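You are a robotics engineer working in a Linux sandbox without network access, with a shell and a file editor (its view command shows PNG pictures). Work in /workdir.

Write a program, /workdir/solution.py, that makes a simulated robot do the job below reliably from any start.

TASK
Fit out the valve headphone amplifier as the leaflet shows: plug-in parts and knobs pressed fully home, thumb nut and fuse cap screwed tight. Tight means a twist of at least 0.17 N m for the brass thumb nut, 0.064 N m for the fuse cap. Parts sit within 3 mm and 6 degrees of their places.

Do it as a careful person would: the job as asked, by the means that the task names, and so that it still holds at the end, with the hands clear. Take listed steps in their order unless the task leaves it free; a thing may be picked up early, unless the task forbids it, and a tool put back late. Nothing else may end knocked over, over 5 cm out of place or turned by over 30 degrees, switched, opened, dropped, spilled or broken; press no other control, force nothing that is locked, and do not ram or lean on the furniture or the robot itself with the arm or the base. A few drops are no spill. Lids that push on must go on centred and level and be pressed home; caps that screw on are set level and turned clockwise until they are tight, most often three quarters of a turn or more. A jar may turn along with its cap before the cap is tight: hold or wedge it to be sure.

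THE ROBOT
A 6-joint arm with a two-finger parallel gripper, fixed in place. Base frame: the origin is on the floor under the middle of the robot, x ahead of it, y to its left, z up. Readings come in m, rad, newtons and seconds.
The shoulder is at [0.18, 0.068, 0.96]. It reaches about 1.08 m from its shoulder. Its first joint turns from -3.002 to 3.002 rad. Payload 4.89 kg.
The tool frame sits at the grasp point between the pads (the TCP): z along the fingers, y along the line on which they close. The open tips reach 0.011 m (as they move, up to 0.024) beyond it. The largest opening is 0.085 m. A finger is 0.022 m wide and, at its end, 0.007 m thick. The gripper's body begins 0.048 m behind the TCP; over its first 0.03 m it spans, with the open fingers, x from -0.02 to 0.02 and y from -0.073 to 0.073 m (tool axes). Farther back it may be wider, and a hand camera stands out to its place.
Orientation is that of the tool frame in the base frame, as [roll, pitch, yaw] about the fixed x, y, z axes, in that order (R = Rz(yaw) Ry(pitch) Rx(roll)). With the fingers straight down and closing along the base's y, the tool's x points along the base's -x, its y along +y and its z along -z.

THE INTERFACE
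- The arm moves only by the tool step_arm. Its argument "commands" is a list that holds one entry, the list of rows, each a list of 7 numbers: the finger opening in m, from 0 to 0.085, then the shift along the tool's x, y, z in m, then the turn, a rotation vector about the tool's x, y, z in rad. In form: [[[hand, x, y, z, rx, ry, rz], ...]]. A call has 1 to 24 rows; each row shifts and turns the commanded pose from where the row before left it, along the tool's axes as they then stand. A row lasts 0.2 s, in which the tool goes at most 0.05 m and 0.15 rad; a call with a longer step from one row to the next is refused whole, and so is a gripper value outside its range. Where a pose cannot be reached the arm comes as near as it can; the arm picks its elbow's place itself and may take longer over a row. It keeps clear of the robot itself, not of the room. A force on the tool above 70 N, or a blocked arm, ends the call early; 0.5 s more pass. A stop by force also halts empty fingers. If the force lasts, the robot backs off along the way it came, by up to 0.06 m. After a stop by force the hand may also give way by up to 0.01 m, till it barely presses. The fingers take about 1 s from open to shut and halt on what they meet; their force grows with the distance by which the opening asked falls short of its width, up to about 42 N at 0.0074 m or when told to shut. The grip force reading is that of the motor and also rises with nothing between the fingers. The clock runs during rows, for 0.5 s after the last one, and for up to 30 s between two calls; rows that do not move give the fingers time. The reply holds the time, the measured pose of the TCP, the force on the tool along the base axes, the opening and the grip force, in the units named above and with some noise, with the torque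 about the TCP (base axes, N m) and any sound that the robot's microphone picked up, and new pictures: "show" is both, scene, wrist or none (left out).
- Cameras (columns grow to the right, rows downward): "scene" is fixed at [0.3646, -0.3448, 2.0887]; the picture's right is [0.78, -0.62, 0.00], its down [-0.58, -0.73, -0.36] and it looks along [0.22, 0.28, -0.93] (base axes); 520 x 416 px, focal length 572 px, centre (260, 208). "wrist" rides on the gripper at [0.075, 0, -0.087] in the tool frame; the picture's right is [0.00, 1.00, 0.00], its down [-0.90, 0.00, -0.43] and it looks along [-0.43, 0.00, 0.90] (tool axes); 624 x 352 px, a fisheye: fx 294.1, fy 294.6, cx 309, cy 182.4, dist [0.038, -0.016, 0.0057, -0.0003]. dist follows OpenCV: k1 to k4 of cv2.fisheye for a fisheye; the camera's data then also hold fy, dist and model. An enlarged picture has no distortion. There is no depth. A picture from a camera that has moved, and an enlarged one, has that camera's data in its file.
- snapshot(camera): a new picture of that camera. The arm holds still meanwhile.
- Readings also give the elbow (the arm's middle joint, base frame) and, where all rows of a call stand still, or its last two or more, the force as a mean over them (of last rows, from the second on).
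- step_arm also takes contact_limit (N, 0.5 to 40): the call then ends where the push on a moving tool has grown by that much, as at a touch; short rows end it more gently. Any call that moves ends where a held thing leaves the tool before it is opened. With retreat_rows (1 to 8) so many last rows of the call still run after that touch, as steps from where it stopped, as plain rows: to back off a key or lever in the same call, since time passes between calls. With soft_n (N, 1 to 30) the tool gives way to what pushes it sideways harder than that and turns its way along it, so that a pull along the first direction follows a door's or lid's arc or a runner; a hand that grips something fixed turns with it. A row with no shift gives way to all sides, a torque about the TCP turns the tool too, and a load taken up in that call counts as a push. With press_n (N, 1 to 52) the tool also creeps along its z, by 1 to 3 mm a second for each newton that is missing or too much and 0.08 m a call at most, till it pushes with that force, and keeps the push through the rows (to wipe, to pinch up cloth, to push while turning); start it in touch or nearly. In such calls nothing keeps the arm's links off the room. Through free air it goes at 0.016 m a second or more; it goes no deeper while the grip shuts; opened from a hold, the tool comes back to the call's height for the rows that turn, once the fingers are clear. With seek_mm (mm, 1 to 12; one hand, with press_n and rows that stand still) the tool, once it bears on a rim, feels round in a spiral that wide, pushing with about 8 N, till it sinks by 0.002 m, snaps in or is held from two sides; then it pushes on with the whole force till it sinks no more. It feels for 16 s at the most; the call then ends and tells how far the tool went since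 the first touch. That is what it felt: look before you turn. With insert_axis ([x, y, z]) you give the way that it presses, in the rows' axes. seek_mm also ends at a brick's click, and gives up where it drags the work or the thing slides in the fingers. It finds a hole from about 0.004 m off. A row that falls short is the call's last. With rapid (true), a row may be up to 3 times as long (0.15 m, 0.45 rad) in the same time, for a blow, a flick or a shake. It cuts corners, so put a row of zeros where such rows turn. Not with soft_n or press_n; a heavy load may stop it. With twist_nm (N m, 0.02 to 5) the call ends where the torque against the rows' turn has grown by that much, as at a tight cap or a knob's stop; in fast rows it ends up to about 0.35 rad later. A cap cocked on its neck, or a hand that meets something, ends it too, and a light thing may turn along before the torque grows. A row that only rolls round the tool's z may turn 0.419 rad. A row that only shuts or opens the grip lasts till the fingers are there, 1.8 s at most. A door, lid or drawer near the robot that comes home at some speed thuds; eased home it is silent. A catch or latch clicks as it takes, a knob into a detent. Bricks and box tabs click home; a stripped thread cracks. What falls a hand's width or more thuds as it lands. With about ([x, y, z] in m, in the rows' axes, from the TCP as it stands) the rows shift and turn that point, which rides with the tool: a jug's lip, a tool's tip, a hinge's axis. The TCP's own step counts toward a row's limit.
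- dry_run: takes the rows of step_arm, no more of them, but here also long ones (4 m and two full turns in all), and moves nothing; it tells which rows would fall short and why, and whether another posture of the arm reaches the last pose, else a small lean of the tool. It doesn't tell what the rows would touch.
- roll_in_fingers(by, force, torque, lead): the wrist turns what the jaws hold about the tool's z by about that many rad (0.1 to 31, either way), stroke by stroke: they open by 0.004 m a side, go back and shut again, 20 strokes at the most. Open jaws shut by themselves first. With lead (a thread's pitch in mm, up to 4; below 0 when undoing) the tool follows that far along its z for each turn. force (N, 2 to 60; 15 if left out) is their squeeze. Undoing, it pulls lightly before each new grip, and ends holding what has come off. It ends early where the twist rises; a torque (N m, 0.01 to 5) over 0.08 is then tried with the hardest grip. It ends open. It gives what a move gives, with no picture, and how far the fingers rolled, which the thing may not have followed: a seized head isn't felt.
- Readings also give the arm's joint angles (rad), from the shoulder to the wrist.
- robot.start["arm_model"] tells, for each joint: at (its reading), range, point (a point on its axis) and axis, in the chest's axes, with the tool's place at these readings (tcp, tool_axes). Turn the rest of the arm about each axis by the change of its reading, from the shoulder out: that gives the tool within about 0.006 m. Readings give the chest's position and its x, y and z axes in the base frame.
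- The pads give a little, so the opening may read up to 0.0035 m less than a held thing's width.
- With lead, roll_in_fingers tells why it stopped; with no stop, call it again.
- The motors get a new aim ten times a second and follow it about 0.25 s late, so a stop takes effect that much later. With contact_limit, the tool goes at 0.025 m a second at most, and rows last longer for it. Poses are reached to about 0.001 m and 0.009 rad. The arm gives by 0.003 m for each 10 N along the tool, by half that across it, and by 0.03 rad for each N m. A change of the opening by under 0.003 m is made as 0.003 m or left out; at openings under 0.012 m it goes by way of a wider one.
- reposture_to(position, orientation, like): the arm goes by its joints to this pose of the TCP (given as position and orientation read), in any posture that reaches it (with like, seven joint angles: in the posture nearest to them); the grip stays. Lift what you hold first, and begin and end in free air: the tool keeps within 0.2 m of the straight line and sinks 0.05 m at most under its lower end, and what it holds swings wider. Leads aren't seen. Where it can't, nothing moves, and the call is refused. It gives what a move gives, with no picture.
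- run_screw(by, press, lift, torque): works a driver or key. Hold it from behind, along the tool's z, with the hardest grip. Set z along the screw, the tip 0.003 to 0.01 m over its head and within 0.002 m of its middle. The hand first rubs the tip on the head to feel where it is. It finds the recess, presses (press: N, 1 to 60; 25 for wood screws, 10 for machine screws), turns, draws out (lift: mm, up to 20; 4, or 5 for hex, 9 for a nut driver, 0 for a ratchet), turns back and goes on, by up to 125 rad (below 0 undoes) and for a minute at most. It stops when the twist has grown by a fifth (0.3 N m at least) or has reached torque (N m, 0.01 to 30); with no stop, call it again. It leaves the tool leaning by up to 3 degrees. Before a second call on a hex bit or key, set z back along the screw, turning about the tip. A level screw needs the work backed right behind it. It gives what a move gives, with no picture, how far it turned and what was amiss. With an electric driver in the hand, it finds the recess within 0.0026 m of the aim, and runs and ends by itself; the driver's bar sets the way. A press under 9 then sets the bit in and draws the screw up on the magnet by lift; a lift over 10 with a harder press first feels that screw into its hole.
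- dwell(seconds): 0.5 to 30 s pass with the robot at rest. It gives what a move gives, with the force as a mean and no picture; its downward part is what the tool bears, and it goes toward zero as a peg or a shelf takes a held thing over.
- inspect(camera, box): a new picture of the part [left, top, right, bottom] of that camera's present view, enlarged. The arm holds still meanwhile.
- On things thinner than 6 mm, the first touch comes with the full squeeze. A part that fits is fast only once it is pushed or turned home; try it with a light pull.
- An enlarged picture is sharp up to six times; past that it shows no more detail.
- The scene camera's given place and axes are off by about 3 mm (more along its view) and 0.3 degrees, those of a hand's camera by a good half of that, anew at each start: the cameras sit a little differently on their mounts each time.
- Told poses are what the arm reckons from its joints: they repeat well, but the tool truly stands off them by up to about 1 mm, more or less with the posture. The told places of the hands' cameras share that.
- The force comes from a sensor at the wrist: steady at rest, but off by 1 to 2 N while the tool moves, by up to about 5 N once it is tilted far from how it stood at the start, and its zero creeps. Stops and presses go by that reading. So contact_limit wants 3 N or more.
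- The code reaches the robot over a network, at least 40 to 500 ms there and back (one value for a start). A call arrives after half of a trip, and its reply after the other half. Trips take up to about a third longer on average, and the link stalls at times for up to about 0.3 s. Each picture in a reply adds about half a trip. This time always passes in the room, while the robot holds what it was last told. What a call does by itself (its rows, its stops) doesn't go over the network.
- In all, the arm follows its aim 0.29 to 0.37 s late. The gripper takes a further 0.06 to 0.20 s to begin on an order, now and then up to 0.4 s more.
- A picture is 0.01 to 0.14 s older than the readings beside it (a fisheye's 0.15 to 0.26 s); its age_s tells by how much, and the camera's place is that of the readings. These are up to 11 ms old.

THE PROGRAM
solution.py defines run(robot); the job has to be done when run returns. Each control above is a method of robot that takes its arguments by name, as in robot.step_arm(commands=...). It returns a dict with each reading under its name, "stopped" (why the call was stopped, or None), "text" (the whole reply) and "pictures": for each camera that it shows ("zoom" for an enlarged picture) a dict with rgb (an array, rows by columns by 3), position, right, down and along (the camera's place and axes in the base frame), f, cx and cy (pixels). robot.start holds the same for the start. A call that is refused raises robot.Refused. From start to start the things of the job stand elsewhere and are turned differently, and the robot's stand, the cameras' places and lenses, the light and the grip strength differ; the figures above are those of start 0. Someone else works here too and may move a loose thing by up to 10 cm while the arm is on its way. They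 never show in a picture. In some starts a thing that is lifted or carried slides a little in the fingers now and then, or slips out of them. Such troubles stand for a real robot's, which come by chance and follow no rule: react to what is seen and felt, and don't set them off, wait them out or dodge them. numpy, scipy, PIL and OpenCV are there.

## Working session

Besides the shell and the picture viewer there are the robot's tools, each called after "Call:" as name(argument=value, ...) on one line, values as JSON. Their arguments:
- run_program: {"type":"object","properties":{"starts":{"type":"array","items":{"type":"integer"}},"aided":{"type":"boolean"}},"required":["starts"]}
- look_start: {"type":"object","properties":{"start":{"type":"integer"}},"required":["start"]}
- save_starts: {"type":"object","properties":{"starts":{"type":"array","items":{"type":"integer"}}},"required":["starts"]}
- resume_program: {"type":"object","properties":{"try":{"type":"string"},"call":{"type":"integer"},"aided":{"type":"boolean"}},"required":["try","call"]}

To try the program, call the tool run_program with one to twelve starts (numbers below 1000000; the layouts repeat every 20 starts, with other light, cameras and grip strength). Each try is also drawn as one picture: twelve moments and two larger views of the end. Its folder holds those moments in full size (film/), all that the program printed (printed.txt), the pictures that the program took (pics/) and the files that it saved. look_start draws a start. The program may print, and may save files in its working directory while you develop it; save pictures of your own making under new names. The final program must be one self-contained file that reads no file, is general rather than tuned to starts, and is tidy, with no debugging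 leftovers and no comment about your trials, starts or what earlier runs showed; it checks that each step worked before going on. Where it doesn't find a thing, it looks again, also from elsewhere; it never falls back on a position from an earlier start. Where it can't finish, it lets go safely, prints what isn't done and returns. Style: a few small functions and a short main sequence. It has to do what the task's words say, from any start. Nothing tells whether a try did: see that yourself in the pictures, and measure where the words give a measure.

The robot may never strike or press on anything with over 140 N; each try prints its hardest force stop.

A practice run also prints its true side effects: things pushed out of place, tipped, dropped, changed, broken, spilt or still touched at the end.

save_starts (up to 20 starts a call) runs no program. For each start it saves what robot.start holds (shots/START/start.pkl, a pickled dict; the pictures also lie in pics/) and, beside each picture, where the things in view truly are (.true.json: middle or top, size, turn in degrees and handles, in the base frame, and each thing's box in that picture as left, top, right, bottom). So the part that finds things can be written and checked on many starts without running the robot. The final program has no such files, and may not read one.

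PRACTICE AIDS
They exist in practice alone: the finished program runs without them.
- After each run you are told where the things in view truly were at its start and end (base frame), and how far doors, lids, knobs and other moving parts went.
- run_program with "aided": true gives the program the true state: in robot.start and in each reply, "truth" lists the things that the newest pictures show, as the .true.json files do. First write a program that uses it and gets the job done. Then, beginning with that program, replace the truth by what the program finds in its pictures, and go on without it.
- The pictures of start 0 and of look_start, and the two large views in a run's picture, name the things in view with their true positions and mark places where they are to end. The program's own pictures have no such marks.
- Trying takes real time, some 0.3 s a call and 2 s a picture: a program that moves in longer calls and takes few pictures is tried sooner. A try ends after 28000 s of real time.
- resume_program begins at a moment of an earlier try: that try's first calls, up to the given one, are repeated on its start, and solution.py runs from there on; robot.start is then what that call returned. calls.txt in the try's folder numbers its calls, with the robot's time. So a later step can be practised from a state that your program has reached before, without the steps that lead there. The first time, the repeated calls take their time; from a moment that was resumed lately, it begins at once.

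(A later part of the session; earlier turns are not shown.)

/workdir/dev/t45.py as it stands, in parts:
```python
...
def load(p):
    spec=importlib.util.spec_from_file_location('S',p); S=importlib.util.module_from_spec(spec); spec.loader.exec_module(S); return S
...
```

```bash
cd /workdir; python3 - <<'E'
import pickle,glob,re,collections
C=collections.Counter();H=collections.Counter()
for f in sorted(glob.glob('runs/0[124]*/log.pkl')):
    if int(f[5:8])<15: continue
    try: L=pickle.load(open(f,'rb'))
    except: continue
    for e in L[1:]:
        if e[0]=='note': continue
        for k in e[2]: C[e[0],k[:60]]+=1
        if e[2].get('stopped'): H[re.sub(r'[-\d.]+','#',e[2]['stopped'])[:110]]+=1
        if e[2].get('heard'): H['heard '+str(e[2]['heard'])[:40]]+=1
common={'stopped','text','t','position','orientation','wrist_force','moment','grip_width','grip_force','joint angles','elbow','chest position','chest axes','truth','pictures'}
for k,v in sorted(C.items()):
    if k[1] not in common: print(v,k)
for k,v in H.most_common(25): print(v,k)
E
cmp solution.py dev/final_d.py && echo restored
```

```text
77 ('inspect', '1.16 times; it has an f, cx and cy of its own')
16 ('inspect', '1.36 times; it has an f, cx and cy of its own')
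60 ('inspect', '1.37 times; it has an f, cx and cy of its own')
219 ('inspect', '1.38 times; it has an f, cx and cy of its own')
138 ('inspect', '1.39 times; it has an f, cx and cy of its own')
55 ('inspect', '1.40 times; it has an f, cx and cy of its own')
26 ('inspect', '1.41 times; it has an f, cx and cy of its own')
14 ('inspect', '1.43 times; it has an f, cx and cy of its own')
2 ('inspect', '1.44 times; it has an f, cx and cy of its own')
1 ('inspect', '1.48 times; it has an f, cx and cy of its own')
4 ('inspect', '1.50 times; it has an f, cx and cy of its own')
2 ('inspect', '1.51 times; it has an f, cx and cy of its own')
6 ('inspect', '1.52 times; it has an f, cx and cy of its own')
17 ('inspect', '1.53 times; it has an f, cx and cy of its own')
22 ('inspect', '1.54 times; it has an f, cx and cy of its own')
17 ('inspect', '1.55 times; it has an f, cx and cy of its own')
30 ('inspect', '1.56 times; it has an f, cx and cy of its own')
32 ('inspect', '1.57 times; it has an f, cx and cy of its own')
31 ('inspect', '1.58 times; it has an f, cx and cy of its own')
15 ('inspect', '1.59 times; it has an f, cx and cy of its own')
13 ('inspect', '1.60 times; it has an f, cx and cy of its own')
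3 ('inspect', '1.61 times; it has an f, cx and cy of its own')
2 ('inspect', '1.62 times; it has an f, cx and cy of its own')
1 ('inspect', '1.65 times; it has an f, cx and cy of its own')
2 ('inspect', '1.66 times; it has an f, cx and cy of its own')
3 ('inspect', '1.67 times; it has an f, cx and cy of its own')
6 ('inspect', '1.68 times; it has an f, cx and cy of its own')
14 ('inspect', '1.69 times; it has an f, cx and cy of its own')
10 ('inspect', '1.70 times; it has an f, cx and cy of its own')
15 ('inspect', '1.71 times; it has an f, cx and cy of its own')
22 ('inspect', '1.72 times; it has an f, cx and cy of its own')
14 ('inspect', '1.73 times; it has an f, cx and cy of its own')
25 ('inspect', '1.74 times; it has an f, cx and cy of its own')
30 ('inspect', '1.75 times; it has an f, cx and cy of its own')
32 ('inspect', '1.76 times; it has an f, cx and cy of its own')
53 ('inspect', '1.77 times; it has an f, cx and cy of its own')
53 ('inspect', '1.78 times; it has an f, cx and cy of its own')
68 ('inspect', '1.79 times; it has an f, cx and cy of its own')
79 ('inspect', '1.80 times; it has an f, cx and cy of its own')
74 ('inspect', '1.81 times; it has an f, cx and cy of its own')
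79 ('inspect', '1.82 times; it has an f, cx and cy of its own')
82 ('inspect', '1.83 times; it has an f, cx and cy of its own')
107 ('inspect', '1.84 times; it has an f, cx and cy of its own')
54 ('inspect', '1.85 times; it has an f, cx and cy of its own')
59 ('inspect', '1.86 times; it has an f, cx and cy of its own')
58 ('inspect', '1.87 times; it has an f, cx and cy of its own')
36 ('inspect', '1.88 times; it has an f, cx and cy of its own')
10 ('inspect', '1.89 times; it has an f, cx and cy of its own')
2 ('inspect', '1.90 times; it has an f, cx and cy of its own')
2 ('inspect', '1.91 times; it has an f, cx and cy of its own')
4 ('inspect', '1.92 times; it has an f, cx and cy of its own')
2 ('inspect', '1.93 times; it has an f, cx and cy of its own')
13 ('inspect', '1.94 times; it has an f, cx and cy of its own')
27 ('inspect', '1.95 times; it has an f, cx and cy of its own')
9 ('inspect', '1.96 times; it has an f, cx and cy of its own')
9 ('inspect', '1.97 times; it has an f, cx and cy of its own')
8 ('inspect', '1.98 times; it has an f, cx and cy of its own')
30 ('inspect', '1.99 times; it has an f, cx and cy of its own')
5 ('inspect', '2.00 times; it has an f, cx and cy of its own')
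13 ('inspect', '2.01 times; it has an f, cx and cy of its own')
6 ('inspect', '2.02 times; it has an f, cx and cy of its own')
10 ('inspect', '2.03 times; it has an f, cx and cy of its own')
14 ('inspect', '2.04 times; it has an f, cx and cy of its own')
18 ('inspect', '2.05 times; it has an f, cx and cy of its own')
27 ('inspect', '2.06 times; it has an f, cx and cy of its own')
38 ('inspect', '2.07 times; it has an f, cx and cy of its own')
22 ('inspect', '2.08 times; it has an f, cx and cy of its own')
30 ('inspect', '2.09 times; it has an f, cx and cy of its own')
54 ('inspect', '2.10 times; it has an f, cx and cy of its own')
166 ('inspect', '2.11 times; it has an f, cx and cy of its own')
294 ('inspect', '2.12 times; it has an f, cx and cy of its own')
685 ('inspect', '2.13 times; it has an f, cx and cy of its own')
437 ('inspect', '2.14 times; it has an f, cx and cy of its own')
111 ('inspect', '2.15 times; it has an f, cx and cy of its own')
55 ('inspect', '2.16 times; it has an f, cx and cy of its own')
38 ('inspect', '2.17 times; it has an f, cx and cy of its own')
36 ('inspect', '2.18 times; it has an f, cx and cy of its own')
21 ('inspect', '2.19 times; it has an f, cx and cy of its own')
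15 ('inspect', '2.20 times; it has an f, cx and cy of its own')
10 ('inspect', '2.21 times; it has an f, cx and cy of its own')
8 ('inspect', '2.22 times; it has an f, cx and cy of its own')
2 ('inspect', '2.23 times; it has an f, cx and cy of its own')
2 ('inspect', '2.24 times; it has an f, cx and cy of its own')
5 ('inspect', '2.25 times; it has an f, cx and cy of its own')
7 ('inspect', '2.26 times; it has an f, cx and cy of its own')
5 ('inspect', '2.27 times; it has an f, cx and cy of its own')
14 ('inspect', '2.28 times; it has an f, cx and cy of its own')
6 ('inspect', '2.29 times; it has an f, cx and cy of its own')
34 ('inspect', '2.30 times; it has an f, cx and cy of its own')
48 ('inspect', '2.31 times; it has an f, cx and cy of its own')
28 ('inspect', '2.32 times; it has an f, cx and cy of its own')
64 ('inspect', '2.33 times; it has an f, cx and cy of its own')
26 ('inspect', '2.34 times; it has an f, cx and cy of its own')
35 ('inspect', '2.35 times; it has an f, cx and cy of its own')
51 ('inspect', '2.36 times; it has an f, cx and cy of its own')
46 ('inspect', '2.37 times; it has an f, cx and cy of its own')
11 ('inspect', '2.38 times; it has an f, cx and cy of its own')
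13 ('inspect', '2.39 times; it has an f, cx and cy of its own')
11 ('inspect', '2.40 times; it has an f, cx and cy of its own')
13 ('inspect', '2.41 times; it has an f, cx and cy of its own')
10 ('inspect', '2.42 times; it has an f, cx and cy of its own')
12 ('inspect', '2.43 times; it has an f, cx and cy of its own')
17 ('inspect', '2.44 times; it has an f, cx and cy of its own')
23 ('inspect', '2.45 times; it has an f, cx and cy of its own')
34 ('inspect', '2.46 times; it has an f, cx and cy of its own')
41 ('inspect', '2.47 times; it has an f, cx and cy of its own')
40 ('inspect', '2.48 times; it has an f, cx and cy of its own')
54 ('inspect', '2.49 times; it has an f, cx and cy of its own')
32 ('inspect', '2.50 times; it has an f, cx and cy of its own')
30 ('inspect', '2.51 times; it has an f, cx and cy of its own')
28 ('inspect', '2.52 times; it has an f, cx and cy of its own')
23 ('inspect', '2.53 times; it has an f, cx and cy of its own')
18 ('inspect', '2.54 times; it has an f, cx and cy of its own')
19 ('inspect', '2.55 times; it has an f, cx and cy of its own')
19 ('inspect', '2.56 times; it has an f, cx and cy of its own')
16 ('inspect', '2.57 times; it has an f, cx and cy of its own')
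28 ('inspect', '2.58 times; it has an f, cx and cy of its own')
18 ('inspect', '2.59 times; it has an f, cx and cy of its own')
11 ('inspect', '2.60 times; it has an f, cx and cy of its own')
24 ('inspect', '2.61 times; it has an f, cx and cy of its own')
23 ('inspect', '2.62 times; it has an f, cx and cy of its own')
7 ('inspect', '2.63 times; it has an f, cx and cy of its own')
5 ('inspect', '2.64 times; it has an f, cx and cy of its own')
7 ('inspect', '2.65 times; it has an f, cx and cy of its own')
6 ('inspect', '2.66 times; it has an f, cx and cy of its own')
12 ('inspect', '2.67 times; it has an f, cx and cy of its own')
14 ('inspect', '2.68 times; it has an f, cx and cy of its own')
13 ('inspect', '2.69 times; it has an f, cx and cy of its own')
24 ('inspect', '2.70 times; it has an f, cx and cy of its own')
17 ('inspect', '2.71 times; it has an f, cx and cy of its own')
35 ('inspect', '2.72 times; it has an f, cx and cy of its own')
25 ('inspect', '2.73 times; it has an f, cx and cy of its own')
32 ('inspect', '2.74 times; it has an f, cx and cy of its own')
23 ('inspect', '2.75 times; it has an f, cx and cy of its own')
10 ('inspect', '2.76 times; it has an f, cx and cy of its own')
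8 ('inspect', '2.77 times; it has an f, cx and cy of its own')
5 ('inspect', '2.78 times; it has an f, cx and cy of its own')
1 ('inspect', '2.79 times; it has an f, cx and cy of its own')
5 ('inspect', '2.82 times; it has an f, cx and cy of its own')
1 ('inspect', '2.83 times; it has an f, cx and cy of its own')
4 ('inspect', '2.84 times; it has an f, cx and cy of its own')
1 ('inspect', '2.85 times; it has an f, cx and cy of its own')
2 ('inspect', '2.86 times; it has an f, cx and cy of its own')
2 ('inspect', '2.87 times; it has an f, cx and cy of its own')
1 ('inspect', '2.88 times; it has an f, cx and cy of its own')
2 ('inspect', '2.89 times; it has an f, cx and cy of its own')
2 ('inspect', '2.90 times; it has an f, cx and cy of its own')
2 ('inspect', '2.91 times; it has an f, cx and cy of its own')
3 ('inspect', '2.92 times; it has an f, cx and cy of its own')
1 ('inspect', '2.93 times; it has an f, cx and cy of its own')
8 ('inspect', '2.94 times; it has an f, cx and cy of its own')
5 ('inspect', '2.95 times; it has an f, cx and cy of its own')
4 ('inspect', '2.96 times; it has an f, cx and cy of its own')
6 ('inspect', '2.97 times; it has an f, cx and cy of its own')
13 ('inspect', '2.98 times; it has an f, cx and cy of its own')
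12 ('inspect', '2.99 times; it has an f, cx and cy of its own')
24 ('inspect', '3.00 times; it has an f, cx and cy of its own')
30 ('inspect', '3.01 times; it has an f, cx and cy of its own')
46 ('inspect', '3.02 times; it has an f, cx and cy of its own')
43 ('inspect', '3.03 times; it has an f, cx and cy of its own')
35 ('inspect', '3.04 times; it has an f, cx and cy of its own')
47 ('inspect', '3.05 times; it has an f, cx and cy of its own')
40 ('inspect', '3.06 times; it has an f, cx and cy of its own')
34 ('inspect', '3.07 times; it has an f, cx and cy of its own')
27 ('inspect', '3.08 times; it has an f, cx and cy of its own')
26 ('inspect', '3.09 times; it has an f, cx and cy of its own')
18 ('inspect', '3.10 times; it has an f, cx and cy of its own')
9 ('inspect', '3.11 times; it has an f, cx and cy of its own')
4 ('inspect', '3.12 times; it has an f, cx and cy of its own')
8 ('inspect', '3.13 times; it has an f, cx and cy of its own')
6 ('inspect', '3.14 times; it has an f, cx and cy of its own')
9 ('inspect', '3.15 times; it has an f, cx and cy of its own')
16 ('inspect', '3.16 times; it has an f, cx and cy of its own')
14 ('inspect', '3.17 times; it has an f, cx and cy of its own')
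19 ('inspect', '3.18 times; it has an f, cx and cy of its own')
22 ('inspect', '3.19 times; it has an f, cx and cy of its own')
22 ('inspect', '3.20 times; it has an f, cx and cy of its own')
38 ('inspect', '3.21 times; it has an f, cx and cy of its own')
39 ('inspect', '3.22 times; it has an f, cx and cy of its own')
48 ('inspect', '3.23 times; it has an f, cx and cy of its own')
27 ('inspect', '3.24 times; it has an f, cx and cy of its own')
46 ('inspect', '3.25 times; it has an f, cx and cy of its own')
42 ('inspect', '3.26 times; it has an f, cx and cy of its own')
29 ('inspect', '3.27 times; it has an f, cx and cy of its own')
32 ('inspect', '3.28 times; it has an f, cx and cy of its own')
14 ('inspect', '3.29 times; it has an f, cx and cy of its own')
10 ('inspect', '3.30 times; it has an f, cx and cy of its own')
7 ('inspect', '3.31 times; it has an f, cx and cy of its own')
3 ('inspect', '3.32 times; it has an f, cx and cy of its own')
3 ('inspect', '3.33 times; it has an f, cx and cy of its own')
3 ('inspect', '3.34 times; it has an f, cx and cy of its own')
5 ('inspect', '3.35 times; it has an f, cx and cy of its own')
5 ('inspect', '3.36 times; it has an f, cx and cy of its own')
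6 ('inspect', '3.37 times; it has an f, cx and cy of its own')
7 ('inspect', '3.38 times; it has an f, cx and cy of its own')
8 ('inspect', '3.39 times; it has an f, cx and cy of its own')
12 ('inspect', '3.40 times; it has an f, cx and cy of its own')
7 ('inspect', '3.41 times; it has an f, cx and cy of its own')
13 ('inspect', '3.42 times; it has an f, cx and cy of its own')
6 ('inspect', '3.43 times; it has an f, cx and cy of its own')
7 ('inspect', '3.44 times; it has an f, cx and cy of its own')
11 ('inspect', '3.45 times; it has an f, cx and cy of its own')
16 ('inspect', '3.46 times; it has an f, cx and cy of its own')
12 ('inspect', '3.47 times; it has an f, cx and cy of its own')
10 ('inspect', '3.48 times; it has an f, cx and cy of its own')
10 ('inspect', '3.49 times; it has an f, cx and cy of its own')
10 ('inspect', '3.50 times; it has an f, cx and cy of its own')
4 ('inspect', '3.51 times; it has an f, cx and cy of its own')
10 ('inspect', '3.52 times; it has an f, cx and cy of its own')
7 ('inspect', '3.53 times; it has an f, cx and cy of its own')
9 ('inspect', '3.54 times; it has an f, cx and cy of its own')
11 ('inspect', '3.55 times; it has an f, cx and cy of its own')
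3 ('inspect', '3.56 times; it has an f, cx and cy of its own')
12 ('inspect', '3.57 times; it has an f, cx and cy of its own')
13 ('inspect', '3.58 times; it has an f, cx and cy of its own')
13 ('inspect', '3.59 times; it has an f, cx and cy of its own')
6 ('inspect', '3.60 times; it has an f, cx and cy of its own')
4 ('inspect', '3.61 times; it has an f, cx and cy of its own')
6 ('inspect', '3.62 times; it has an f, cx and cy of its own')
9 ('inspect', '3.63 times; it has an f, cx and cy of its own')
5 ('inspect', '3.64 times; it has an f, cx and cy of its own')
4 ('inspect', '3.65 times; it has an f, cx and cy of its own')
7 ('inspect', '3.66 times; it has an f, cx and cy of its own')
10 ('inspect', '3.67 times; it has an f, cx and cy of its own')
7 ('inspect', '3.68 times; it has an f, cx and cy of its own')
11 ('inspect', '3.69 times; it has an f, cx and cy of its own')
10 ('inspect', '3.70 times; it has an f, cx and cy of its own')
2 ('inspect', '3.71 times; it has an f, cx and cy of its own')
23 ('inspect', '3.72 times; it has an f, cx and cy of its own')
10 ('inspect', '3.73 times; it has an f, cx and cy of its own')
11 ('inspect', '3.74 times; it has an f, cx and cy of its own')
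14 ('inspect', '3.75 times; it has an f, cx and cy of its own')
1 ('inspect', '3.76 times; it has an f, cx and cy of its own')
6 ('inspect', '3.77 times; it has an f, cx and cy of its own')
11 ('inspect', '3.78 times; it has an f, cx and cy of its own')
4 ('inspect', '3.79 times; it has an f, cx and cy of its own')
10 ('inspect', '3.80 times; it has an f, cx and cy of its own')
6 ('inspect', '3.81 times; it has an f, cx and cy of its own')
4 ('inspect', '3.82 times; it has an f, cx and cy of its own')
9 ('inspect', '3.83 times; it has an f, cx and cy of its own')
4 ('inspect', '3.84 times; it has an f, cx and cy of its own')
20 ('inspect', '3.85 times; it has an f, cx and cy of its own')
27 ('inspect', '3.86 times; it has an f, cx and cy of its own')
8 ('inspect', '3.87 times; it has an f, cx and cy of its own')
26 ('inspect', '3.88 times; it has an f, cx and cy of its own')
25 ('inspect', '3.89 times; it has an f, cx and cy of its own')
2 ('inspect', '3.90 times; it has an f, cx and cy of its own')
31 ('inspect', '3.91 times; it has an f, cx and cy of its own')
9 ('inspect', '3.92 times; it has an f, cx and cy of its own')
6 ('inspect', '3.93 times; it has an f, cx and cy of its own')
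16 ('inspect', '3.94 times; it has an f, cx and cy of its own')
27 ('inspect', '3.95 times; it has an f, cx and cy of its own')
14 ('inspect', '3.96 times; it has an f, cx and cy of its own')
13 ('inspect', '3.97 times; it has an f, cx and cy of its own')
48 ('inspect', '3.98 times; it has an f, cx and cy of its own')
28 ('inspect', '3.99 times; it has an f, cx and cy of its own')
25 ('inspect', '4.00 times; it has an f, cx and cy of its own')
28 ('inspect', '4.01 times; it has an f, cx and cy of its own')
43 ('inspect', '4.02 times; it has an f, cx and cy of its own')
27 ('inspect', '4.03 times; it has an f, cx and cy of its own')
2 ('inspect', '4.04 times; it has an f, cx and cy of its own')
23 ('inspect', '4.05 times; it has an f, cx and cy of its own')
38 ('inspect', '4.06 times; it has an f, cx and cy of its own')
5 ('inspect', '4.07 times; it has an f, cx and cy of its own')
28 ('inspect', '4.08 times; it has an f, cx and cy of its own')
14 ('inspect', '4.09 times; it has an f, cx and cy of its own')
1 ('inspect', '4.10 times; it has an f, cx and cy of its own')
9 ('inspect', '4.11 times; it has an f, cx and cy of its own')
1 ('inspect', '4.12 times; it has an f, cx and cy of its own')
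1 ('inspect', '4.13 times; it has an f, cx and cy of its own')
8 ('inspect', '4.14 times; it has an f, cx and cy of its own')
4 ('inspect', '4.15 times; it has an f, cx and cy of its own')
11 ('inspect', '4.17 times; it has an f, cx and cy of its own')
12 ('inspect', '4.18 times; it has an f, cx and cy of its own')
1 ('inspect', '4.19 times; it has an f, cx and cy of its own')
7 ('inspect', '4.20 times; it has an f, cx and cy of its own')
14 ('inspect', '4.21 times; it has an f, cx and cy of its own')
3 ('inspect', '4.22 times; it has an f, cx and cy of its own')
5 ('inspect', '4.23 times; it has an f, cx and cy of its own')
30 ('inspect', '4.24 times; it has an f, cx and cy of its own')
6 ('inspect', '4.25 times; it has an f, cx and cy of its own')
3 ('inspect', '4.26 times; it has an f, cx and cy of its own')
19 ('inspect', '4.27 times; it has an f, cx and cy of its own')
1 ('inspect', '4.28 times; it has an f, cx and cy of its own')
1 ('inspect', '4.29 times; it has an f, cx and cy of its own')
2 ('inspect', '4.30 times; it has an f, cx and cy of its own')
6 ('inspect', '4.31 times; it has an f, cx and cy of its own')
1 ('inspect', '4.33 times; it has an f, cx and cy of its own')
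1 ('inspect', '4.36 times; it has an f, cx and cy of its own')
1 ('inspect', '4.39 times; it has an f, cx and cy of its own')
3 ('inspect', '4.40 times; it has an f, cx and cy of its own')
4 ('inspect', '4.43 times; it has an f, cx and cy of its own')
1 ('inspect', '4.44 times; it has an f, cx and cy of its own')
1 ('inspect', '4.57 times; it has an f, cx and cy of its own')
1 ('inspect', '4.59 times; it has an f, cx and cy of its own')
1 ('inspect', '4.66 times; it has an f, cx and cy of its own')
1 ('inspect', '4.69 times; it has an f, cx and cy of its own')
1 ('inspect', '4.72 times; it has an f, cx and cy of its own')
2 ('inspect', '4.74 times; it has an f, cx and cy of its own')
1 ('inspect', '4.75 times; it has an f, cx and cy of its own')
1 ('inspect', '4.76 times; it has an f, cx and cy of its own')
1 ('inspect', '4.82 times; it has an f, cx and cy of its own')
1 ('inspect', '4.83 times; it has an f, cx and cy of its own')
1 ('inspect', '4.91 times; it has an f, cx and cy of its own')
21 ('inspect', '4.99 times; it has an f, cx and cy of its own')
13 ('inspect', '5.00 times; it has an f, cx and cy of its own')
1 ('inspect', '5.01 times; it has an f, cx and cy of its own')
2 ('inspect', '5.02 times; it has an f, cx and cy of its own')
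31 ('inspect', '5.03 times; it has an f, cx and cy of its own')
90 ('inspect', '5.04 times; it has an f, cx and cy of its own')
3 ('inspect', '5.05 times; it has an f, cx and cy of its own')
3 ('inspect', '5.06 times; it has an f, cx and cy of its own')
51 ('inspect', '5.07 times; it has an f, cx and cy of its own')
248 ('inspect', '5.08 times; it has an f, cx and cy of its own')
27 ('inspect', '5.09 times; it has an f, cx and cy of its own')
21 ('inspect', '5.10 times; it has an f, cx and cy of its own')
4 ('inspect', '5.11 times; it has an f, cx and cy of its own')
5 ('inspect', '5.12 times; it has an f, cx and cy of its own')
25 ('inspect', '5.13 times; it has an f, cx and cy of its own')
18 ('inspect', '5.14 times; it has an f, cx and cy of its own')
2 ('inspect', '5.15 times; it has an f, cx and cy of its own')
2 ('inspect', '5.16 times; it has an f, cx and cy of its own')
37 ('inspect', '5.17 times; it has an f, cx and cy of its own')
63 ('inspect', '5.18 times; it has an f, cx and cy of its own')
13 ('inspect', '5.21 times; it has an f, cx and cy of its own')
156 ('inspect', '5.22 times; it has an f, cx and cy of its own')
153 ('inspect', '5.23 times; it has an f, cx and cy of its own')
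2 ('inspect', '5.24 times; it has an f, cx and cy of its own')
1 ('inspect', '5.25 times; it has an f, cx and cy of its own')
69 ('inspect', '5.26 times; it has an f, cx and cy of its own')
42 ('inspect', '5.27 times; it has an f, cx and cy of its own')
82 ('inspect', '5.28 times; it has an f, cx and cy of its own')
27 ('inspect', '5.29 times; it has an f, cx and cy of its own')
7 ('inspect', '5.31 times; it has an f, cx and cy of its own')
24 ('inspect', '5.32 times; it has an f, cx and cy of its own')
14 ('inspect', '5.33 times; it has an f, cx and cy of its own')
56 ('inspect', '5.34 times; it has an f, cx and cy of its own')
26 ('inspect', '5.37 times; it has an f, cx and cy of its own')
13 ('inspect', '5.38 times; it has an f, cx and cy of its own')
38 ('inspect', '5.42 times; it has an f, cx and cy of its own')
28 ('inspect', '5.43 times; it has an f, cx and cy of its own')
5 ('inspect', '5.46 times; it has an f, cx and cy of its own')
45 ('inspect', '5.47 times; it has an f, cx and cy of its own')
118 ('inspect', '5.48 times; it has an f, cx and cy of its own')
2 ('inspect', '5.49 times; it has an f, cx and cy of its own')
9 ('inspect', '5.52 times; it has an f, cx and cy of its own')
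1 ('inspect', '5.53 times; it has an f, cx and cy of its own')
13 ('inspect', '5.54 times; it has an f, cx and cy of its own')
1 ('inspect', '5.58 times; it has an f, cx and cy of its own')
1 ('inspect', '5.76 times; it has an f, cx and cy of its own')
63 ('inspect', '6.12 times; it has an f, cx and cy of its own')
2 ('inspect', '6.14 times; it has an f, cx and cy of its own')
6 ('inspect', '6.15 times; it has an f, cx and cy of its own')
11 ('inspect', '6.16 times; it has an f, cx and cy of its own')
8 ('inspect', '6.18 times; it has an f, cx and cy of its own')
3 ('inspect', '6.52 times; it has an f, cx and cy of its own')
1 ('inspect', '6.53 times; it has an f, cx and cy of its own')
1 ('inspect', '6.57 times; it has an f, cx and cy of its own')
1 ('inspect', '6.59 times; it has an f, cx and cy of its own')
47 ('inspect', '6.60 times; it has an f, cx and cy of its own')
6 ('inspect', '6.61 times; it has an f, cx and cy of its own')
2 ('inspect', '6.62 times; it has an f, cx and cy of its own')
5 ('inspect', '6.63 times; it has an f, cx and cy of its own')
2 ('inspect', '6.64 times; it has an f, cx and cy of its own')
1 ('inspect', '6.66 times; it has an f, cx and cy of its own')
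10 ('inspect', '6.67 times; it has an f, cx and cy of its own')
2 ('inspect', '6.69 times; it has an f, cx and cy of its own')
1 ('inspect', '6.71 times; it has an f, cx and cy of its own')
159 ('inspect', '6.75 times; it has an f, cx and cy of its own')
5 ('inspect', '6.76 times; it has an f, cx and cy of its own')
103 ('inspect', '6.77 times; it has an f, cx and cy of its own')
1 ('inspect', '6.79 times; it has an f, cx and cy of its own')
2 ('inspect', '6.81 times; it has an f, cx and cy of its own')
2 ('inspect', '6.82 times; it has an f, cx and cy of its own')
324 ('roll_in_fingers', 'fingers rolled')
324 ('roll_in_fingers', 'mean force')
324 ('roll_in_fingers', 'strokes')
589 ('step_arm', 'heard')
23757 ('step_arm', "joints allow a turn about the tool's z of")
9081 ('step_arm', 'mean force')
114 ('step_arm', 'out of reach, approached as far as the arm can')
5 ('step_arm', 'stopped in row 1')
71 ('step_arm', 'stopped in row 10')
18 ('step_arm', 'stopped in row 11')
59 ('step_arm', 'stopped in row 12')
2 ('step_arm', 'stopped in row 13')
5 ('step_arm', 'stopped in row 14')
3 ('step_arm', 'stopped in row 15')
1 ('step_arm', 'stopped in row 18')
1 ('step_arm', 'stopped in row 19')
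4 ('step_arm', 'stopped in row 2')
1 ('step_arm', 'stopped in row 21')
52 ('step_arm', 'stopped in row 22')
59 ('step_arm', 'stopped in row 3')
365 ('step_arm', 'stopped in row 4')
351 ('step_arm', 'stopped in row 5')
221 ('step_arm', 'stopped in row 6')
19 ('step_arm', 'stopped in row 7')
46 ('step_arm', 'stopped in row 8')
224 ('step_arm', 'stopped in row 9')
10 ('step_arm', 'stops so far')
45 ('step_arm', 'the tool went since the first touch')
1490 stopped in row #: the force on the tool changed by as much as was asked; the commanded pose now lies on the ro
576 heard snap
200 the twist at the wrist rose to the torque asked for
8 stopped in row #: it sank and bears again, or is held from two sides; the commanded pose is now the measured o
8 heard thud
5 stopped in row #: the torque grew by the amount asked; the commanded pose is now the measured one
4 heard thud, thud
2 stopped in row #: the force on the tool passed its limit at # N (the readings are from after the stop); the co
2 stopped in row #: the held thing left the tool; the commanded pose is now the measured one
1 heard pop
restored
```

Call:
run_program(starts=[240,241,242,243,244,245,246,247,248,249])

```text
start 240: the program ran to its end; ended at 982 s after 314 calls; force stops 0; side effects: none; picture: runs/047_start240/film.png
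truly, at the start (base frame, m): amplifier chassis middle [0.818, -0.032, 0.797], turned -87.0 degrees; valve screen middle [0.718, 0.282, 0.778], turned 59.0 degrees; valve screen middle [0.661, -0.158, 0.778], turned 156.0 degrees; transformer cover middle [0.643, 0.281, 0.766], turned -150.0 degrees; large valve middle [0.87, 0.19, 0.815], turned -90.0 degrees; small valve middle [0.81, 0.19, 0.796], turned -90.0 degrees; capacitor middle [0.752, 0.19, 0.791], turned -90.0 degrees; control knob middle [0.647, -0.097, 0.749], turned -131.0 degrees; large valve middle [0.87, -0.24, 0.815], turned -90.0 degrees; small valve middle [0.81, -0.24, 0.796], turned -90.0 degrees; capacitor middle [0.752, -0.24, 0.791], turned -90.0 degrees; control knob middle [0.65, 0.016, 0.749], turned -97.0 degrees; brass thumb nut middle [0.602, -0.244, 0.747], turned -62.0 degrees; fuse cap middle [0.643, 0.072, 0.752], turned -7.0 degrees; jack adapter middle [0.695, -0.24, 0.77], turned -90.0 degrees
truly, at the end (base frame, m): amplifier chassis middle [0.818, -0.032, 0.797], turned -87.0 degrees; valve screen middle [0.815, -0.14, 0.828], turned 2.0 degrees; valve screen middle [0.806, 0.075, 0.828], turned 144.0 degrees; transformer cover middle [0.868, -0.03, 0.816], turned -177.0 degrees; large valve middle [0.869, 0.071, 0.846], turned -87.0 degrees; small valve middle [0.805, 0.076, 0.828], turned -177.0 degrees; capacitor middle [0.819, -0.084, 0.822], turned -87.0 degrees; control knob middle [0.759, -0.097, 0.803], turned -142.0 degrees; large valve middle [0.878, -0.129, 0.846], turned -87.0 degrees; small valve middle [0.815, -0.14, 0.828], turned -177.0 degrees; capacitor middle [0.814, 0.02, 0.822], turned -87.0 degrees; control knob middle [0.753, 0.027, 0.803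], turned -80.0 degrees; brass thumb nut middle [0.868, -0.029, 0.85], turned -55.0 degrees; fuse cap middle [0.804, -0.032, 0.816], turned 41.0 degrees; jack adapter middle [0.754, -0.035, 0.818], turned -72.0 degrees; amplifier leaflet middle [1.038, -0.014, 0.873], turned -90.0 degrees

start 241: the program ran to its end; ended at 1043 s after 318 calls; force stops 0; side effects: none; picture: runs/047_start241/film.png
truly, at the start (base frame, m): amplifier chassis middle [0.783, -0.126, 0.797], turned 91.0 degrees; valve screen middle [0.599, -0.069, 0.778], turned -122.0 degrees; valve screen middle [0.606, -0.002, 0.778], turned -58.0 degrees; transformer cover middle [0.635, -0.146, 0.766], turned 77.0 degrees; fuse middle [0.645, 0.09, 0.778], turned -90.0 degrees; large valve middle [0.82, 0.09, 0.815], turned -90.0 degrees; small valve middle [0.76, 0.09, 0.796], turned -90.0 degrees; capacitor middle [0.702, 0.09, 0.791], turned -90.0 degrees; control knob middle [0.539, -0.403, 0.749], turned 108.0 degrees; large valve middle [0.82, -0.34, 0.815], turned -90.0 degrees; small valve middle [0.76, -0.34, 0.796], turned -90.0 degrees; capacitor middle [0.702, -0.34, 0.791], turned -90.0 degrees; control knob middle [0.549, -0.183, 0.749], turned -32.0 degrees; brass thumb nut middle [0.661, -0.061, 0.747], turned 113.0 degrees; fuse cap middle [0.659, -0.279, 0.752], turned -70.0 degrees; jack adapter middle [0.645, -0.34, 0.77], turned -90.0 degrees
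truly, at the end (base frame, m): amplifier chassis middle [0.783, -0.126, 0.797], turned 91.0 degrees; valve screen middle [0.792, -0.234, 0.828], turned -120.0 degrees; valve screen middle [0.79, -0.018, 0.828], turned -102.0 degrees; transformer cover middle [0.733, -0.127, 0.816], turned 91.0 degrees; large valve middle [0.729, -0.227, 0.846], turned -89.0 degrees; small valve middle [0.792, -0.234, 0.828], turned -179.0 degrees; capacitor middle [0.784, -0.074, 0.822], turned -89.0 degrees; control knob middle [0.844, -0.063, 0.803], turned 138.0 degrees; large valve middle [0.727, -0.027, 0.846], turned -89.0 degrees; small valve middle [0.79, -0.018, 0.828], turned -179.0 degrees; capacitor middle [0.786, -0.178, 0.822], turned -89.0 degrees; control knob middle [0.846, -0.187, 0.803], turned -1.0 degrees; brass thumb nut middle [0.733, -0.127, 0.85], turned 88.0 degrees; fuse cap middle [0.797, -0.126, 0.816], turned 38.0 degrees; jack adapter middle [0.847, -0.125, 0.818], turned -59.0 degrees; amplifier leaflet middle [0.995, -0.144, 0.873], turned -90.0 degrees

start 242: the program ran to its end; ended at 945 s after 314 calls; force stops 0; side effects: none; picture: runs/047_start242/film.png
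truly, at the start (base frame, m): amplifier chassis middle [0.813, -0.128, 0.797], turned -96.0 degrees; valve screen middle [0.657, 0.113, 0.778], turned -142.0 degrees; valve screen middle [0.656, -0.105, 0.778], turned -31.0 degrees; transformer cover middle [0.844, 0.188, 0.766], turned 19.0 degrees; fuse middle [0.695, 0.09, 0.778], turned -90.0 degrees; large valve middle [0.87, 0.09, 0.815], turned -90.0 degrees; small valve middle [0.81, 0.09, 0.796], turned -90.0 degrees; capacitor middle [0.752, 0.09, 0.791], turned -90.0 degrees; control knob middle [0.619, -0.191, 0.749], turned 40.0 degrees; large valve middle [0.87, -0.34, 0.815], turned -90.0 degrees; small valve middle [0.81, -0.34, 0.796], turned -90.0 degrees; capacitor middle [0.752, -0.34, 0.791], turned -90.0 degrees; control knob middle [0.697, -0.398, 0.749], turned 158.0 degrees; brass thumb nut middle [0.615, 0.008, 0.747], turned -55.0 degrees; fuse cap middle [0.677, -0.183, 0.752], turned 113.0 degrees; jack adapter middle [0.695, -0.34, 0.77], turned -90.0 degrees
truly, at the end (base frame, m): amplifier chassis middle [0.813, -0.128, 0.797], turned -96.0 degrees; valve screen middle [0.795, -0.235, 0.828], turned -178.0 degrees; valve screen middle [0.816, -0.02, 0.828], turned -52.0 degrees; transformer cover middle [0.863, -0.132, 0.816], turned -6.0 degrees; large valve middle [0.878, -0.034, 0.846], turned -96.0 degrees; small valve middle [0.816, -0.019, 0.828], turned 174.0 degrees; capacitor middle [0.806, -0.179, 0.822], turned -96.0 degrees; control knob middle [0.758, -0.06, 0.803], turned 64.0 degrees; large valve middle [0.858, -0.233, 0.846], turned -96.0 degrees; small valve middle [0.795, -0.234, 0.828], turned 174.0 degrees; capacitor middle [0.817, -0.076, 0.822], turned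 -96.0 degrees; control knob middle [0.745, -0.183, 0.803], turned -148.0 degrees; brass thumb nut middle [0.863, -0.133, 0.85], turned -71.0 degrees; fuse cap middle [0.799, -0.126, 0.816], turned 144.0 degrees; jack adapter middle [0.75, -0.121, 0.818], turned -66.0 degrees; amplifier leaflet middle [1.04, -0.091, 0.873], turned -90.0 degrees

start 243: the program ran to its end; ended at 942 s after 331 calls; force stops 0; side effects: none; picture: runs/047_start243/film.png
truly, at the start (base frame, m): amplifier chassis middle [0.491, -0.603, 0.797], turned -133.0 degrees; valve screen middle [0.476, -0.42, 0.778], turned -117.0 degrees; valve screen middle [0.35, -0.395, 0.778], turned -108.0 degrees; transformer cover middle [0.545, -0.25, 0.766], turned 128.0 degrees; fuse middle [0.555, -0.357, 0.778], turned -135.0 degrees; large valve middle [0.679, -0.481, 0.815], turned -135.0 degrees; small valve middle [0.636, -0.438, 0.796], turned -135.0 degrees; capacitor middle [0.595, -0.397, 0.791], turned -135.0 degrees; control knob middle [0.711, -0.388, 0.749], turned 180.0 degrees; large valve middle [0.375, -0.785, 0.815], turned -135.0 degrees; small valve middle [0.332, -0.742, 0.796], turned -135.0 degrees; capacitor middle [0.291, -0.701, 0.791], turned -135.0 degrees; control knob middle [0.327, -0.534, 0.749], turned 132.0 degrees; brass thumb nut middle [0.404, -0.435, 0.747], turned -7.0 degrees; fuse cap middle [0.171, -0.605, 0.752], turned -74.0 degrees; jack adapter middle [0.251, -0.661, 0.77], turned -135.0 degrees
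truly, at the end (base frame, m): amplifier chassis middle [0.491, -0.604, 0.797], turned -133.0 degrees; valve screen middle [0.411, -0.677, 0.828], turned -160.0 degrees; valve screen middle [0.559, -0.519, 0.828], turned -121.0 degrees; transformer cover middle [0.527, -0.638, 0.816], turned 137.0 degrees; large valve middle [0.6, -0.568, 0.846], turned -133.0 degrees; small valve middle [0.56, -0.519, 0.828], turned 137.0 degrees; capacitor middle [0.454, -0.64, 0.822], turned -133.0 degrees; control knob middle [0.404, -0.606, 0.803], turned 106.0 degrees; large valve middle [0.463, -0.714, 0.846], turned -133.0 degrees; small valve middle [0.412, -0.677, 0.828], turned 137.0 degrees; capacitor middle [0.525, -0.565, 0.822], turned -133.0 degrees; control knob middle [0.489, -0.516, 0.803], turned 162.0 degrees; brass thumb nut middle [0.528, -0.638, 0.85], turned -45.0 degrees; fuse cap middle [0.481, -0.594, 0.816], turned -23.0 degrees; jack adapter middle [0.445, -0.56, 0.818], turned -103.0 degrees; amplifier leaflet middle [0.641, -0.769, 0.873], turned -135.0 degrees

start 244: the program ran to its end; ended at 958 s after 314 calls; force stops 0; side effects: none; picture: runs/047_start244/film.png
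truly, at the start (base frame, m): amplifier chassis middle [0.766, -0.008, 0.797], turned -88.0 degrees; valve screen middle [0.782, 0.333, 0.778], turned -170.0 degrees; valve screen middle [0.619, -0.129, 0.778], turned -108.0 degrees; transformer cover middle [0.607, 0.07, 0.766], turned -110.0 degrees; fuse middle [0.645, 0.24, 0.778], turned -90.0 degrees; large valve middle [0.82, 0.24, 0.815], turned -90.0 degrees; small valve middle [0.76, 0.24, 0.796], turned -90.0 degrees; capacitor middle [0.702, 0.24, 0.791], turned -90.0 degrees; control knob middle [0.584, -0.069, 0.749], turned -128.0 degrees; large valve middle [0.82, -0.19, 0.815], turned -90.0 degrees; small valve middle [0.76, -0.19, 0.796], turned -90.0 degrees; capacitor middle [0.702, -0.19, 0.791], turned -90.0 degrees; control knob middle [0.631, 0.181, 0.749], turned 148.0 degrees; brass thumb nut middle [0.553, -0.127, 0.747], turned 38.0 degrees; fuse cap middle [0.801, -0.285, 0.752], turned 160.0 degrees; jack adapter middle [0.645, -0.19, 0.77], turned -90.0 degrees
truly, at the end (base frame, m): amplifier chassis middle [0.766, -0.008, 0.797], turned -88.0 degrees; valve screen middle [0.761, -0.116, 0.828], turned 75.0 degrees; valve screen middle [0.754, 0.1, 0.828], turned -104.0 degrees; transformer cover middle [0.816, -0.006, 0.816], turned -88.0 degrees; large valve middle [0.824, -0.106, 0.846], turned -88.0 degrees; small valve middle [0.754, 0.1, 0.828], turned -178.0 degrees; capacitor middle [0.762, 0.044, 0.822], turned -88.0 degrees; control knob middle [0.702, 0.052, 0.803], turned -111.0 degrees; large valve middle [0.817, 0.094, 0.846], turned -88.0 degrees; small valve middle [0.762, -0.116, 0.828], turned -178.0 degrees; capacitor middle [0.766, -0.06, 0.822], turned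 -88.0 degrees; control knob middle [0.706, -0.072, 0.803], turned 44.0 degrees; brass thumb nut middle [0.816, -0.006, 0.85], turned 13.0 degrees; fuse cap middle [0.752, -0.009, 0.816], turned -137.0 degrees; jack adapter middle [0.702, -0.01, 0.818], turned -73.0 degrees; amplifier leaflet middle [0.976, 0.047, 0.873], turned -89.0 degrees

start 245: the program ran to its end; ended at 1057 s after 315 calls; force stops 0; side effects: none; picture: runs/047_start245/film.png
truly, at the start (base frame, m): amplifier chassis middle [0.754, 0.021, 0.797], turned 4.0 degrees; valve screen middle [0.806, 0.335, 0.778], turned -177.0 degrees; valve screen middle [0.638, 0.287, 0.778], turned 154.0 degrees; transformer cover middle [0.616, 0.202, 0.766], turned 164.0 degrees; fuse middle [0.695, 0.24, 0.778], turned -90.0 degrees; large valve middle [0.87, 0.24, 0.815], turned -90.0 degrees; small valve middle [0.81, 0.24, 0.796], turned -90.0 degrees; capacitor middle [0.752, 0.24, 0.791], turned -90.0 degrees; control knob middle [0.823, -0.246, 0.749], turned -49.0 degrees; large valve middle [0.87, -0.19, 0.815], turned -90.0 degrees; small valve middle [0.81, -0.19, 0.796], turned -90.0 degrees; capacitor middle [0.752, -0.19, 0.791], turned -90.0 degrees; control knob middle [0.571, 0.097, 0.749], turned 151.0 degrees; brass thumb nut middle [0.693, -0.11, 0.747], turned -70.0 degrees; fuse cap middle [0.807, -0.114, 0.752], turned 170.0 degrees; jack adapter middle [0.695, -0.19, 0.77], turned -90.0 degrees
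truly, at the end (base frame, m): amplifier chassis middle [0.754, 0.021, 0.797], turned 4.0 degrees; valve screen middle [0.863, 0.02, 0.828], turned 126.0 degrees; valve screen middle [0.647, 0.007, 0.828], turned 143.0 degrees; transformer cover middle [0.75, 0.071, 0.816], turned 4.0 degrees; large valve middle [0.85, 0.082, 0.846], turned -176.0 degrees; small valve middle [0.862, 0.02, 0.828], turned -86.0 degrees; capacitor middle [0.806, 0.022, 0.822], turned -176.0 degrees; control knob middle [0.696, -0.045, 0.803], turned -15.0 degrees; large valve middle [0.651, 0.07, 0.846], turned -86.0 degrees; small valve middle [0.647, 0.006, 0.828], turned -86.0 degrees; capacitor middle [0.702, 0.016, 0.822], turned 4.0 degrees; control knob middle [0.82, -0.037, 0.803], turned -161.0 degrees; brass thumb nut middle [0.751, 0.071, 0.85], turned -14.0 degrees; fuse cap middle [0.755, 0.007, 0.816], turned 162.0 degrees; jack adapter middle [0.758, -0.043, 0.818], turned -116.0 degrees; amplifier leaflet middle [1.025, 0.047, 0.873], turned -88.0 degrees

start 246: the program ran to its end; ended at 1069 s after 334 calls; force stops 0; side effects: none; picture: runs/047_start246/film.png
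truly, at the start (base frame, m): amplifier chassis middle [0.764, -0.103, 0.797], turned -90.0 degrees; valve screen middle [0.897, 0.202, 0.778], turned 118.0 degrees; valve screen middle [0.83, 0.09, 0.778], turned -9.0 degrees; transformer cover middle [0.602, -0.061, 0.766], turned 90.0 degrees; fuse middle [0.645, 0.14, 0.778], turned -90.0 degrees; large valve middle [0.82, 0.14, 0.815], turned -90.0 degrees; small valve middle [0.76, 0.14, 0.796], turned -90.0 degrees; capacitor middle [0.702, 0.14, 0.791], turned -90.0 degrees; control knob middle [0.749, -0.381, 0.749], turned -16.0 degrees; large valve middle [0.82, -0.29, 0.815], turned -90.0 degrees; small valve middle [0.76, -0.29, 0.796], turned -90.0 degrees; capacitor middle [0.702, -0.29, 0.791], turned -90.0 degrees; control knob middle [0.547, -0.282, 0.749], turned 72.0 degrees; brass thumb nut middle [0.553, 0.072, 0.747], turned 1.0 degrees; fuse cap middle [0.842, -0.403, 0.752], turned -8.0 degrees; jack adapter middle [0.645, -0.29, 0.77], turned -90.0 degrees
truly, at the end (base frame, m): amplifier chassis middle [0.764, -0.103, 0.797], turned -90.0 degrees; valve screen middle [0.757, -0.211, 0.828], turned 28.0 degrees; valve screen middle [0.756, 0.005, 0.828], turned 21.0 degrees; transformer cover middle [0.815, -0.103, 0.816], turned 90.0 degrees; large valve middle [0.819, -0.003, 0.846], turned -90.0 degrees; small valve middle [0.756, 0.005, 0.828], turned -180.0 degrees; capacitor middle [0.763, -0.155, 0.822], turned -90.0 degrees; control knob middle [0.703, -0.165, 0.803], turned 104.0 degrees; large valve middle [0.82, -0.203, 0.846], turned -90.0 degrees; small valve middle [0.757, -0.211, 0.828], turned -180.0 degrees; capacitor middle [0.762, -0.051, 0.822], turned -90.0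 degrees; control knob middle [0.702, -0.041, 0.803], turned 117.0 degrees; brass thumb nut middle [0.814, -0.103, 0.85], turned -22.0 degrees; fuse cap middle [0.75, -0.103, 0.816], turned 99.0 degrees; jack adapter middle [0.701, -0.103, 0.818], turned -59.0 degrees; amplifier leaflet middle [0.975, -0.161, 0.873], turned -88.0 degrees

start 247: the program ran to its end; ended at 1059 s after 326 calls; force stops 0; side effects: none; picture: runs/047_start247/film.png
truly, at the start (base frame, m): amplifier chassis middle [0.473, -0.697, 0.797], turned 40.0 degrees; valve screen middle [0.283, -0.53, 0.778], turned -154.0 degrees; valve screen middle [0.434, -0.42, 0.778], turned 140.0 degrees; transformer cover middle [0.322, -0.614, 0.766], turned 64.0 degrees; fuse middle [0.52, -0.463, 0.778], turned -135.0 degrees; large valve middle [0.643, -0.587, 0.815], turned -135.0 degrees; small valve middle [0.601, -0.544, 0.796], turned -135.0 degrees; capacitor middle [0.56, -0.503, 0.791], turned -135.0 degrees; control knob middle [0.393, -0.564, 0.749], turned 34.0 degrees; large valve middle [0.339, -0.891, 0.815], turned -135.0 degrees; small valve middle [0.297, -0.849, 0.796], turned -135.0 degrees; capacitor middle [0.256, -0.808, 0.791], turned -135.0 degrees; control knob middle [0.275, -0.703, 0.749], turned 125.0 degrees; brass thumb nut middle [0.582, -0.391, 0.747], turned 10.0 degrees; fuse cap middle [0.18, -0.71, 0.752], turned -45.0 degrees; jack adapter middle [0.216, -0.767, 0.77], turned -135.0 degrees
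truly, at the end (base frame, m): amplifier chassis middle [0.473, -0.697, 0.797], turned 40.0 degrees; valve screen middle [0.561, -0.634, 0.828], turned 171.0 degrees; valve screen middle [0.395, -0.772, 0.828], turned 90.0 degrees; transformer cover middle [0.441, -0.658, 0.816], turned 40.0 degrees; large valve middle [0.361, -0.719, 0.846], turned -140.0 degrees; small valve middle [0.395, -0.772, 0.828], turned 130.0 degrees; capacitor middle [0.434, -0.731, 0.822], turned -140.0 degrees; control knob middle [0.465, -0.784, 0.803], turned 43.0 degrees; large valve middle [0.515, -0.59, 0.846], turned -140.0 degrees; small valve middle [0.561, -0.634, 0.828], turned -50.0 degrees; capacitor middle [0.514, -0.665, 0.822], turned -140.0 degrees; control knob middle [0.56, -0.705, 0.803], turned 90.0 degrees; brass thumb nut middle [0.441, -0.658, 0.85], turned 13.0 degrees; fuse cap middle [0.482, -0.707, 0.816], turned -17.0 degrees; jack adapter middle [0.514, -0.746, 0.818], turned -111.0 degrees; amplifier leaflet middle [0.611, -0.858, 0.873], turned -135.0 degrees

start 248: the program ran to its end; ended at 961 s after 308 calls; force stops 0; side effects: none; picture: runs/047_start248/film.png
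truly, at the start (base frame, m): amplifier chassis middle [0.489, -0.499, 0.797], turned -143.0 degrees; valve screen middle [0.451, -0.234, 0.778], turned -109.0 degrees; valve screen middle [0.572, -0.177, 0.778], turned -94.0 degrees; transformer cover middle [0.73, -0.337, 0.766], turned -116.0 degrees; large valve middle [0.679, -0.41, 0.815], turned -135.0 degrees; small valve middle [0.636, -0.368, 0.796], turned -135.0 degrees; capacitor middle [0.595, -0.327, 0.791], turned -135.0 degrees; control knob middle [0.285, -0.711, 0.749], turned -159.0 degrees; large valve middle [0.375, -0.714, 0.815], turned -135.0 degrees; small valve middle [0.332, -0.672, 0.796], turned -135.0 degrees; capacitor middle [0.291, -0.631, 0.791], turned -135.0 degrees; control knob middle [0.253, -0.475, 0.749], turned -92.0 degrees; brass thumb nut middle [0.233, -0.532, 0.747], turned -122.0 degrees; fuse cap middle [0.365, -0.645, 0.752], turned -10.0 degrees; jack adapter middle [0.251, -0.59, 0.77], turned -135.0 degrees
truly, at the end (base frame, m): amplifier chassis middle [0.489, -0.499, 0.797], turned -144.0 degrees; valve screen middle [0.571, -0.428, 0.828], turned -162.0 degrees; valve screen middle [0.397, -0.557, 0.828], turned -163.0 degrees; transformer cover middle [0.518, -0.54, 0.816], turned 126.0 degrees; large valve middle [0.602, -0.484, 0.846], turned -144.0 degrees; small valve middle [0.571, -0.428, 0.828], turned -54.0 degrees; capacitor middle [0.446, -0.528, 0.822], turned -144.0 degrees; control knob middle [0.402, -0.486, 0.803], turned -93.0 degrees; large valve middle [0.441, -0.603, 0.846], turned -144.0 degrees; small valve middle [0.397, -0.557, 0.828], turned 126.0 degrees; capacitor middle [0.53, -0.466, 0.822], turned -144.0 degrees; control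 knob middle [0.502, -0.412, 0.803], turned -41.0 degrees; brass thumb nut middle [0.519, -0.539, 0.85], turned -124.0 degrees; fuse cap middle [0.481, -0.488, 0.816], turned 73.0 degrees; jack adapter middle [0.451, -0.448, 0.818], turned -99.0 degrees; amplifier leaflet middle [0.638, -0.668, 0.873], turned -135.0 degrees

start 249: the program ran to its end; ended at 941 s after 315 calls; force stops 0; side effects: none; picture: runs/047_start249/film.png
truly, at the start (base frame, m): amplifier chassis middle [0.522, 0.426, 0.797], turned -42.0 degrees; valve screen middle [0.385, 0.363, 0.778], turned -142.0 degrees; valve screen middle [0.416, 0.261, 0.778], turned -80.0 degrees; transformer cover middle [0.19, 0.499, 0.766], turned -133.0 degrees; fuse middle [0.286, 0.484, 0.778], turned -45.0 degrees; large valve middle [0.41, 0.608, 0.815], turned -45.0 degrees; small valve middle [0.368, 0.566, 0.796], turned -45.0 degrees; capacitor middle [0.327, 0.525, 0.791], turned -45.0 degrees; control knob middle [0.679, 0.187, 0.749], turned -125.0 degrees; large valve middle [0.714, 0.304, 0.815], turned -45.0 degrees; small valve middle [0.672, 0.262, 0.796], turned -45.0 degrees; capacitor middle [0.631, 0.221, 0.791], turned -45.0 degrees; control knob middle [0.519, 0.178, 0.749], turned 7.0 degrees; brass thumb nut middle [0.245, 0.402, 0.747], turned 25.0 degrees; fuse cap middle [0.306, 0.424, 0.752], turned 27.0 degrees; jack adapter middle [0.59, 0.18, 0.77], turned -45.0 degrees
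truly, at the end (base frame, m): amplifier chassis middle [0.522, 0.425, 0.797], turned -42.0 degrees; valve screen middle [0.597, 0.347, 0.828], turned 176.0 degrees; valve screen middle [0.437, 0.492, 0.828], turned -92.0 degrees; transformer cover middle [0.557, 0.462, 0.816], turned 138.0 degrees; large valve middle [0.633, 0.399, 0.846], turned -42.0 degrees; small valve middle [0.437, 0.492, 0.828], turned -132.0 degrees; capacitor middle [0.56, 0.389, 0.822], turned -42.0 degrees; control knob middle [0.527, 0.338, 0.803], turned -63.0 degrees; large valve middle [0.486, 0.533, 0.846], turned -42.0 degrees; small valve middle [0.597, 0.347, 0.828], turned -132.0 degrees; capacitor middle [0.483, 0.459, 0.822], turned -42.0 degrees; control knob middle [0.435, 0.421, 0.803], turned 54.0 degrees; brass thumb nut middle [0.556, 0.462, 0.85], turned 3.0 degrees; fuse cap middle [0.513, 0.415, 0.816], turned 105.0 degrees; jack adapter middle [0.48, 0.378, 0.818], turned -12.0 degrees; amplifier leaflet middle [0.681, 0.576, 0.873], turned -45.0 degrees
```

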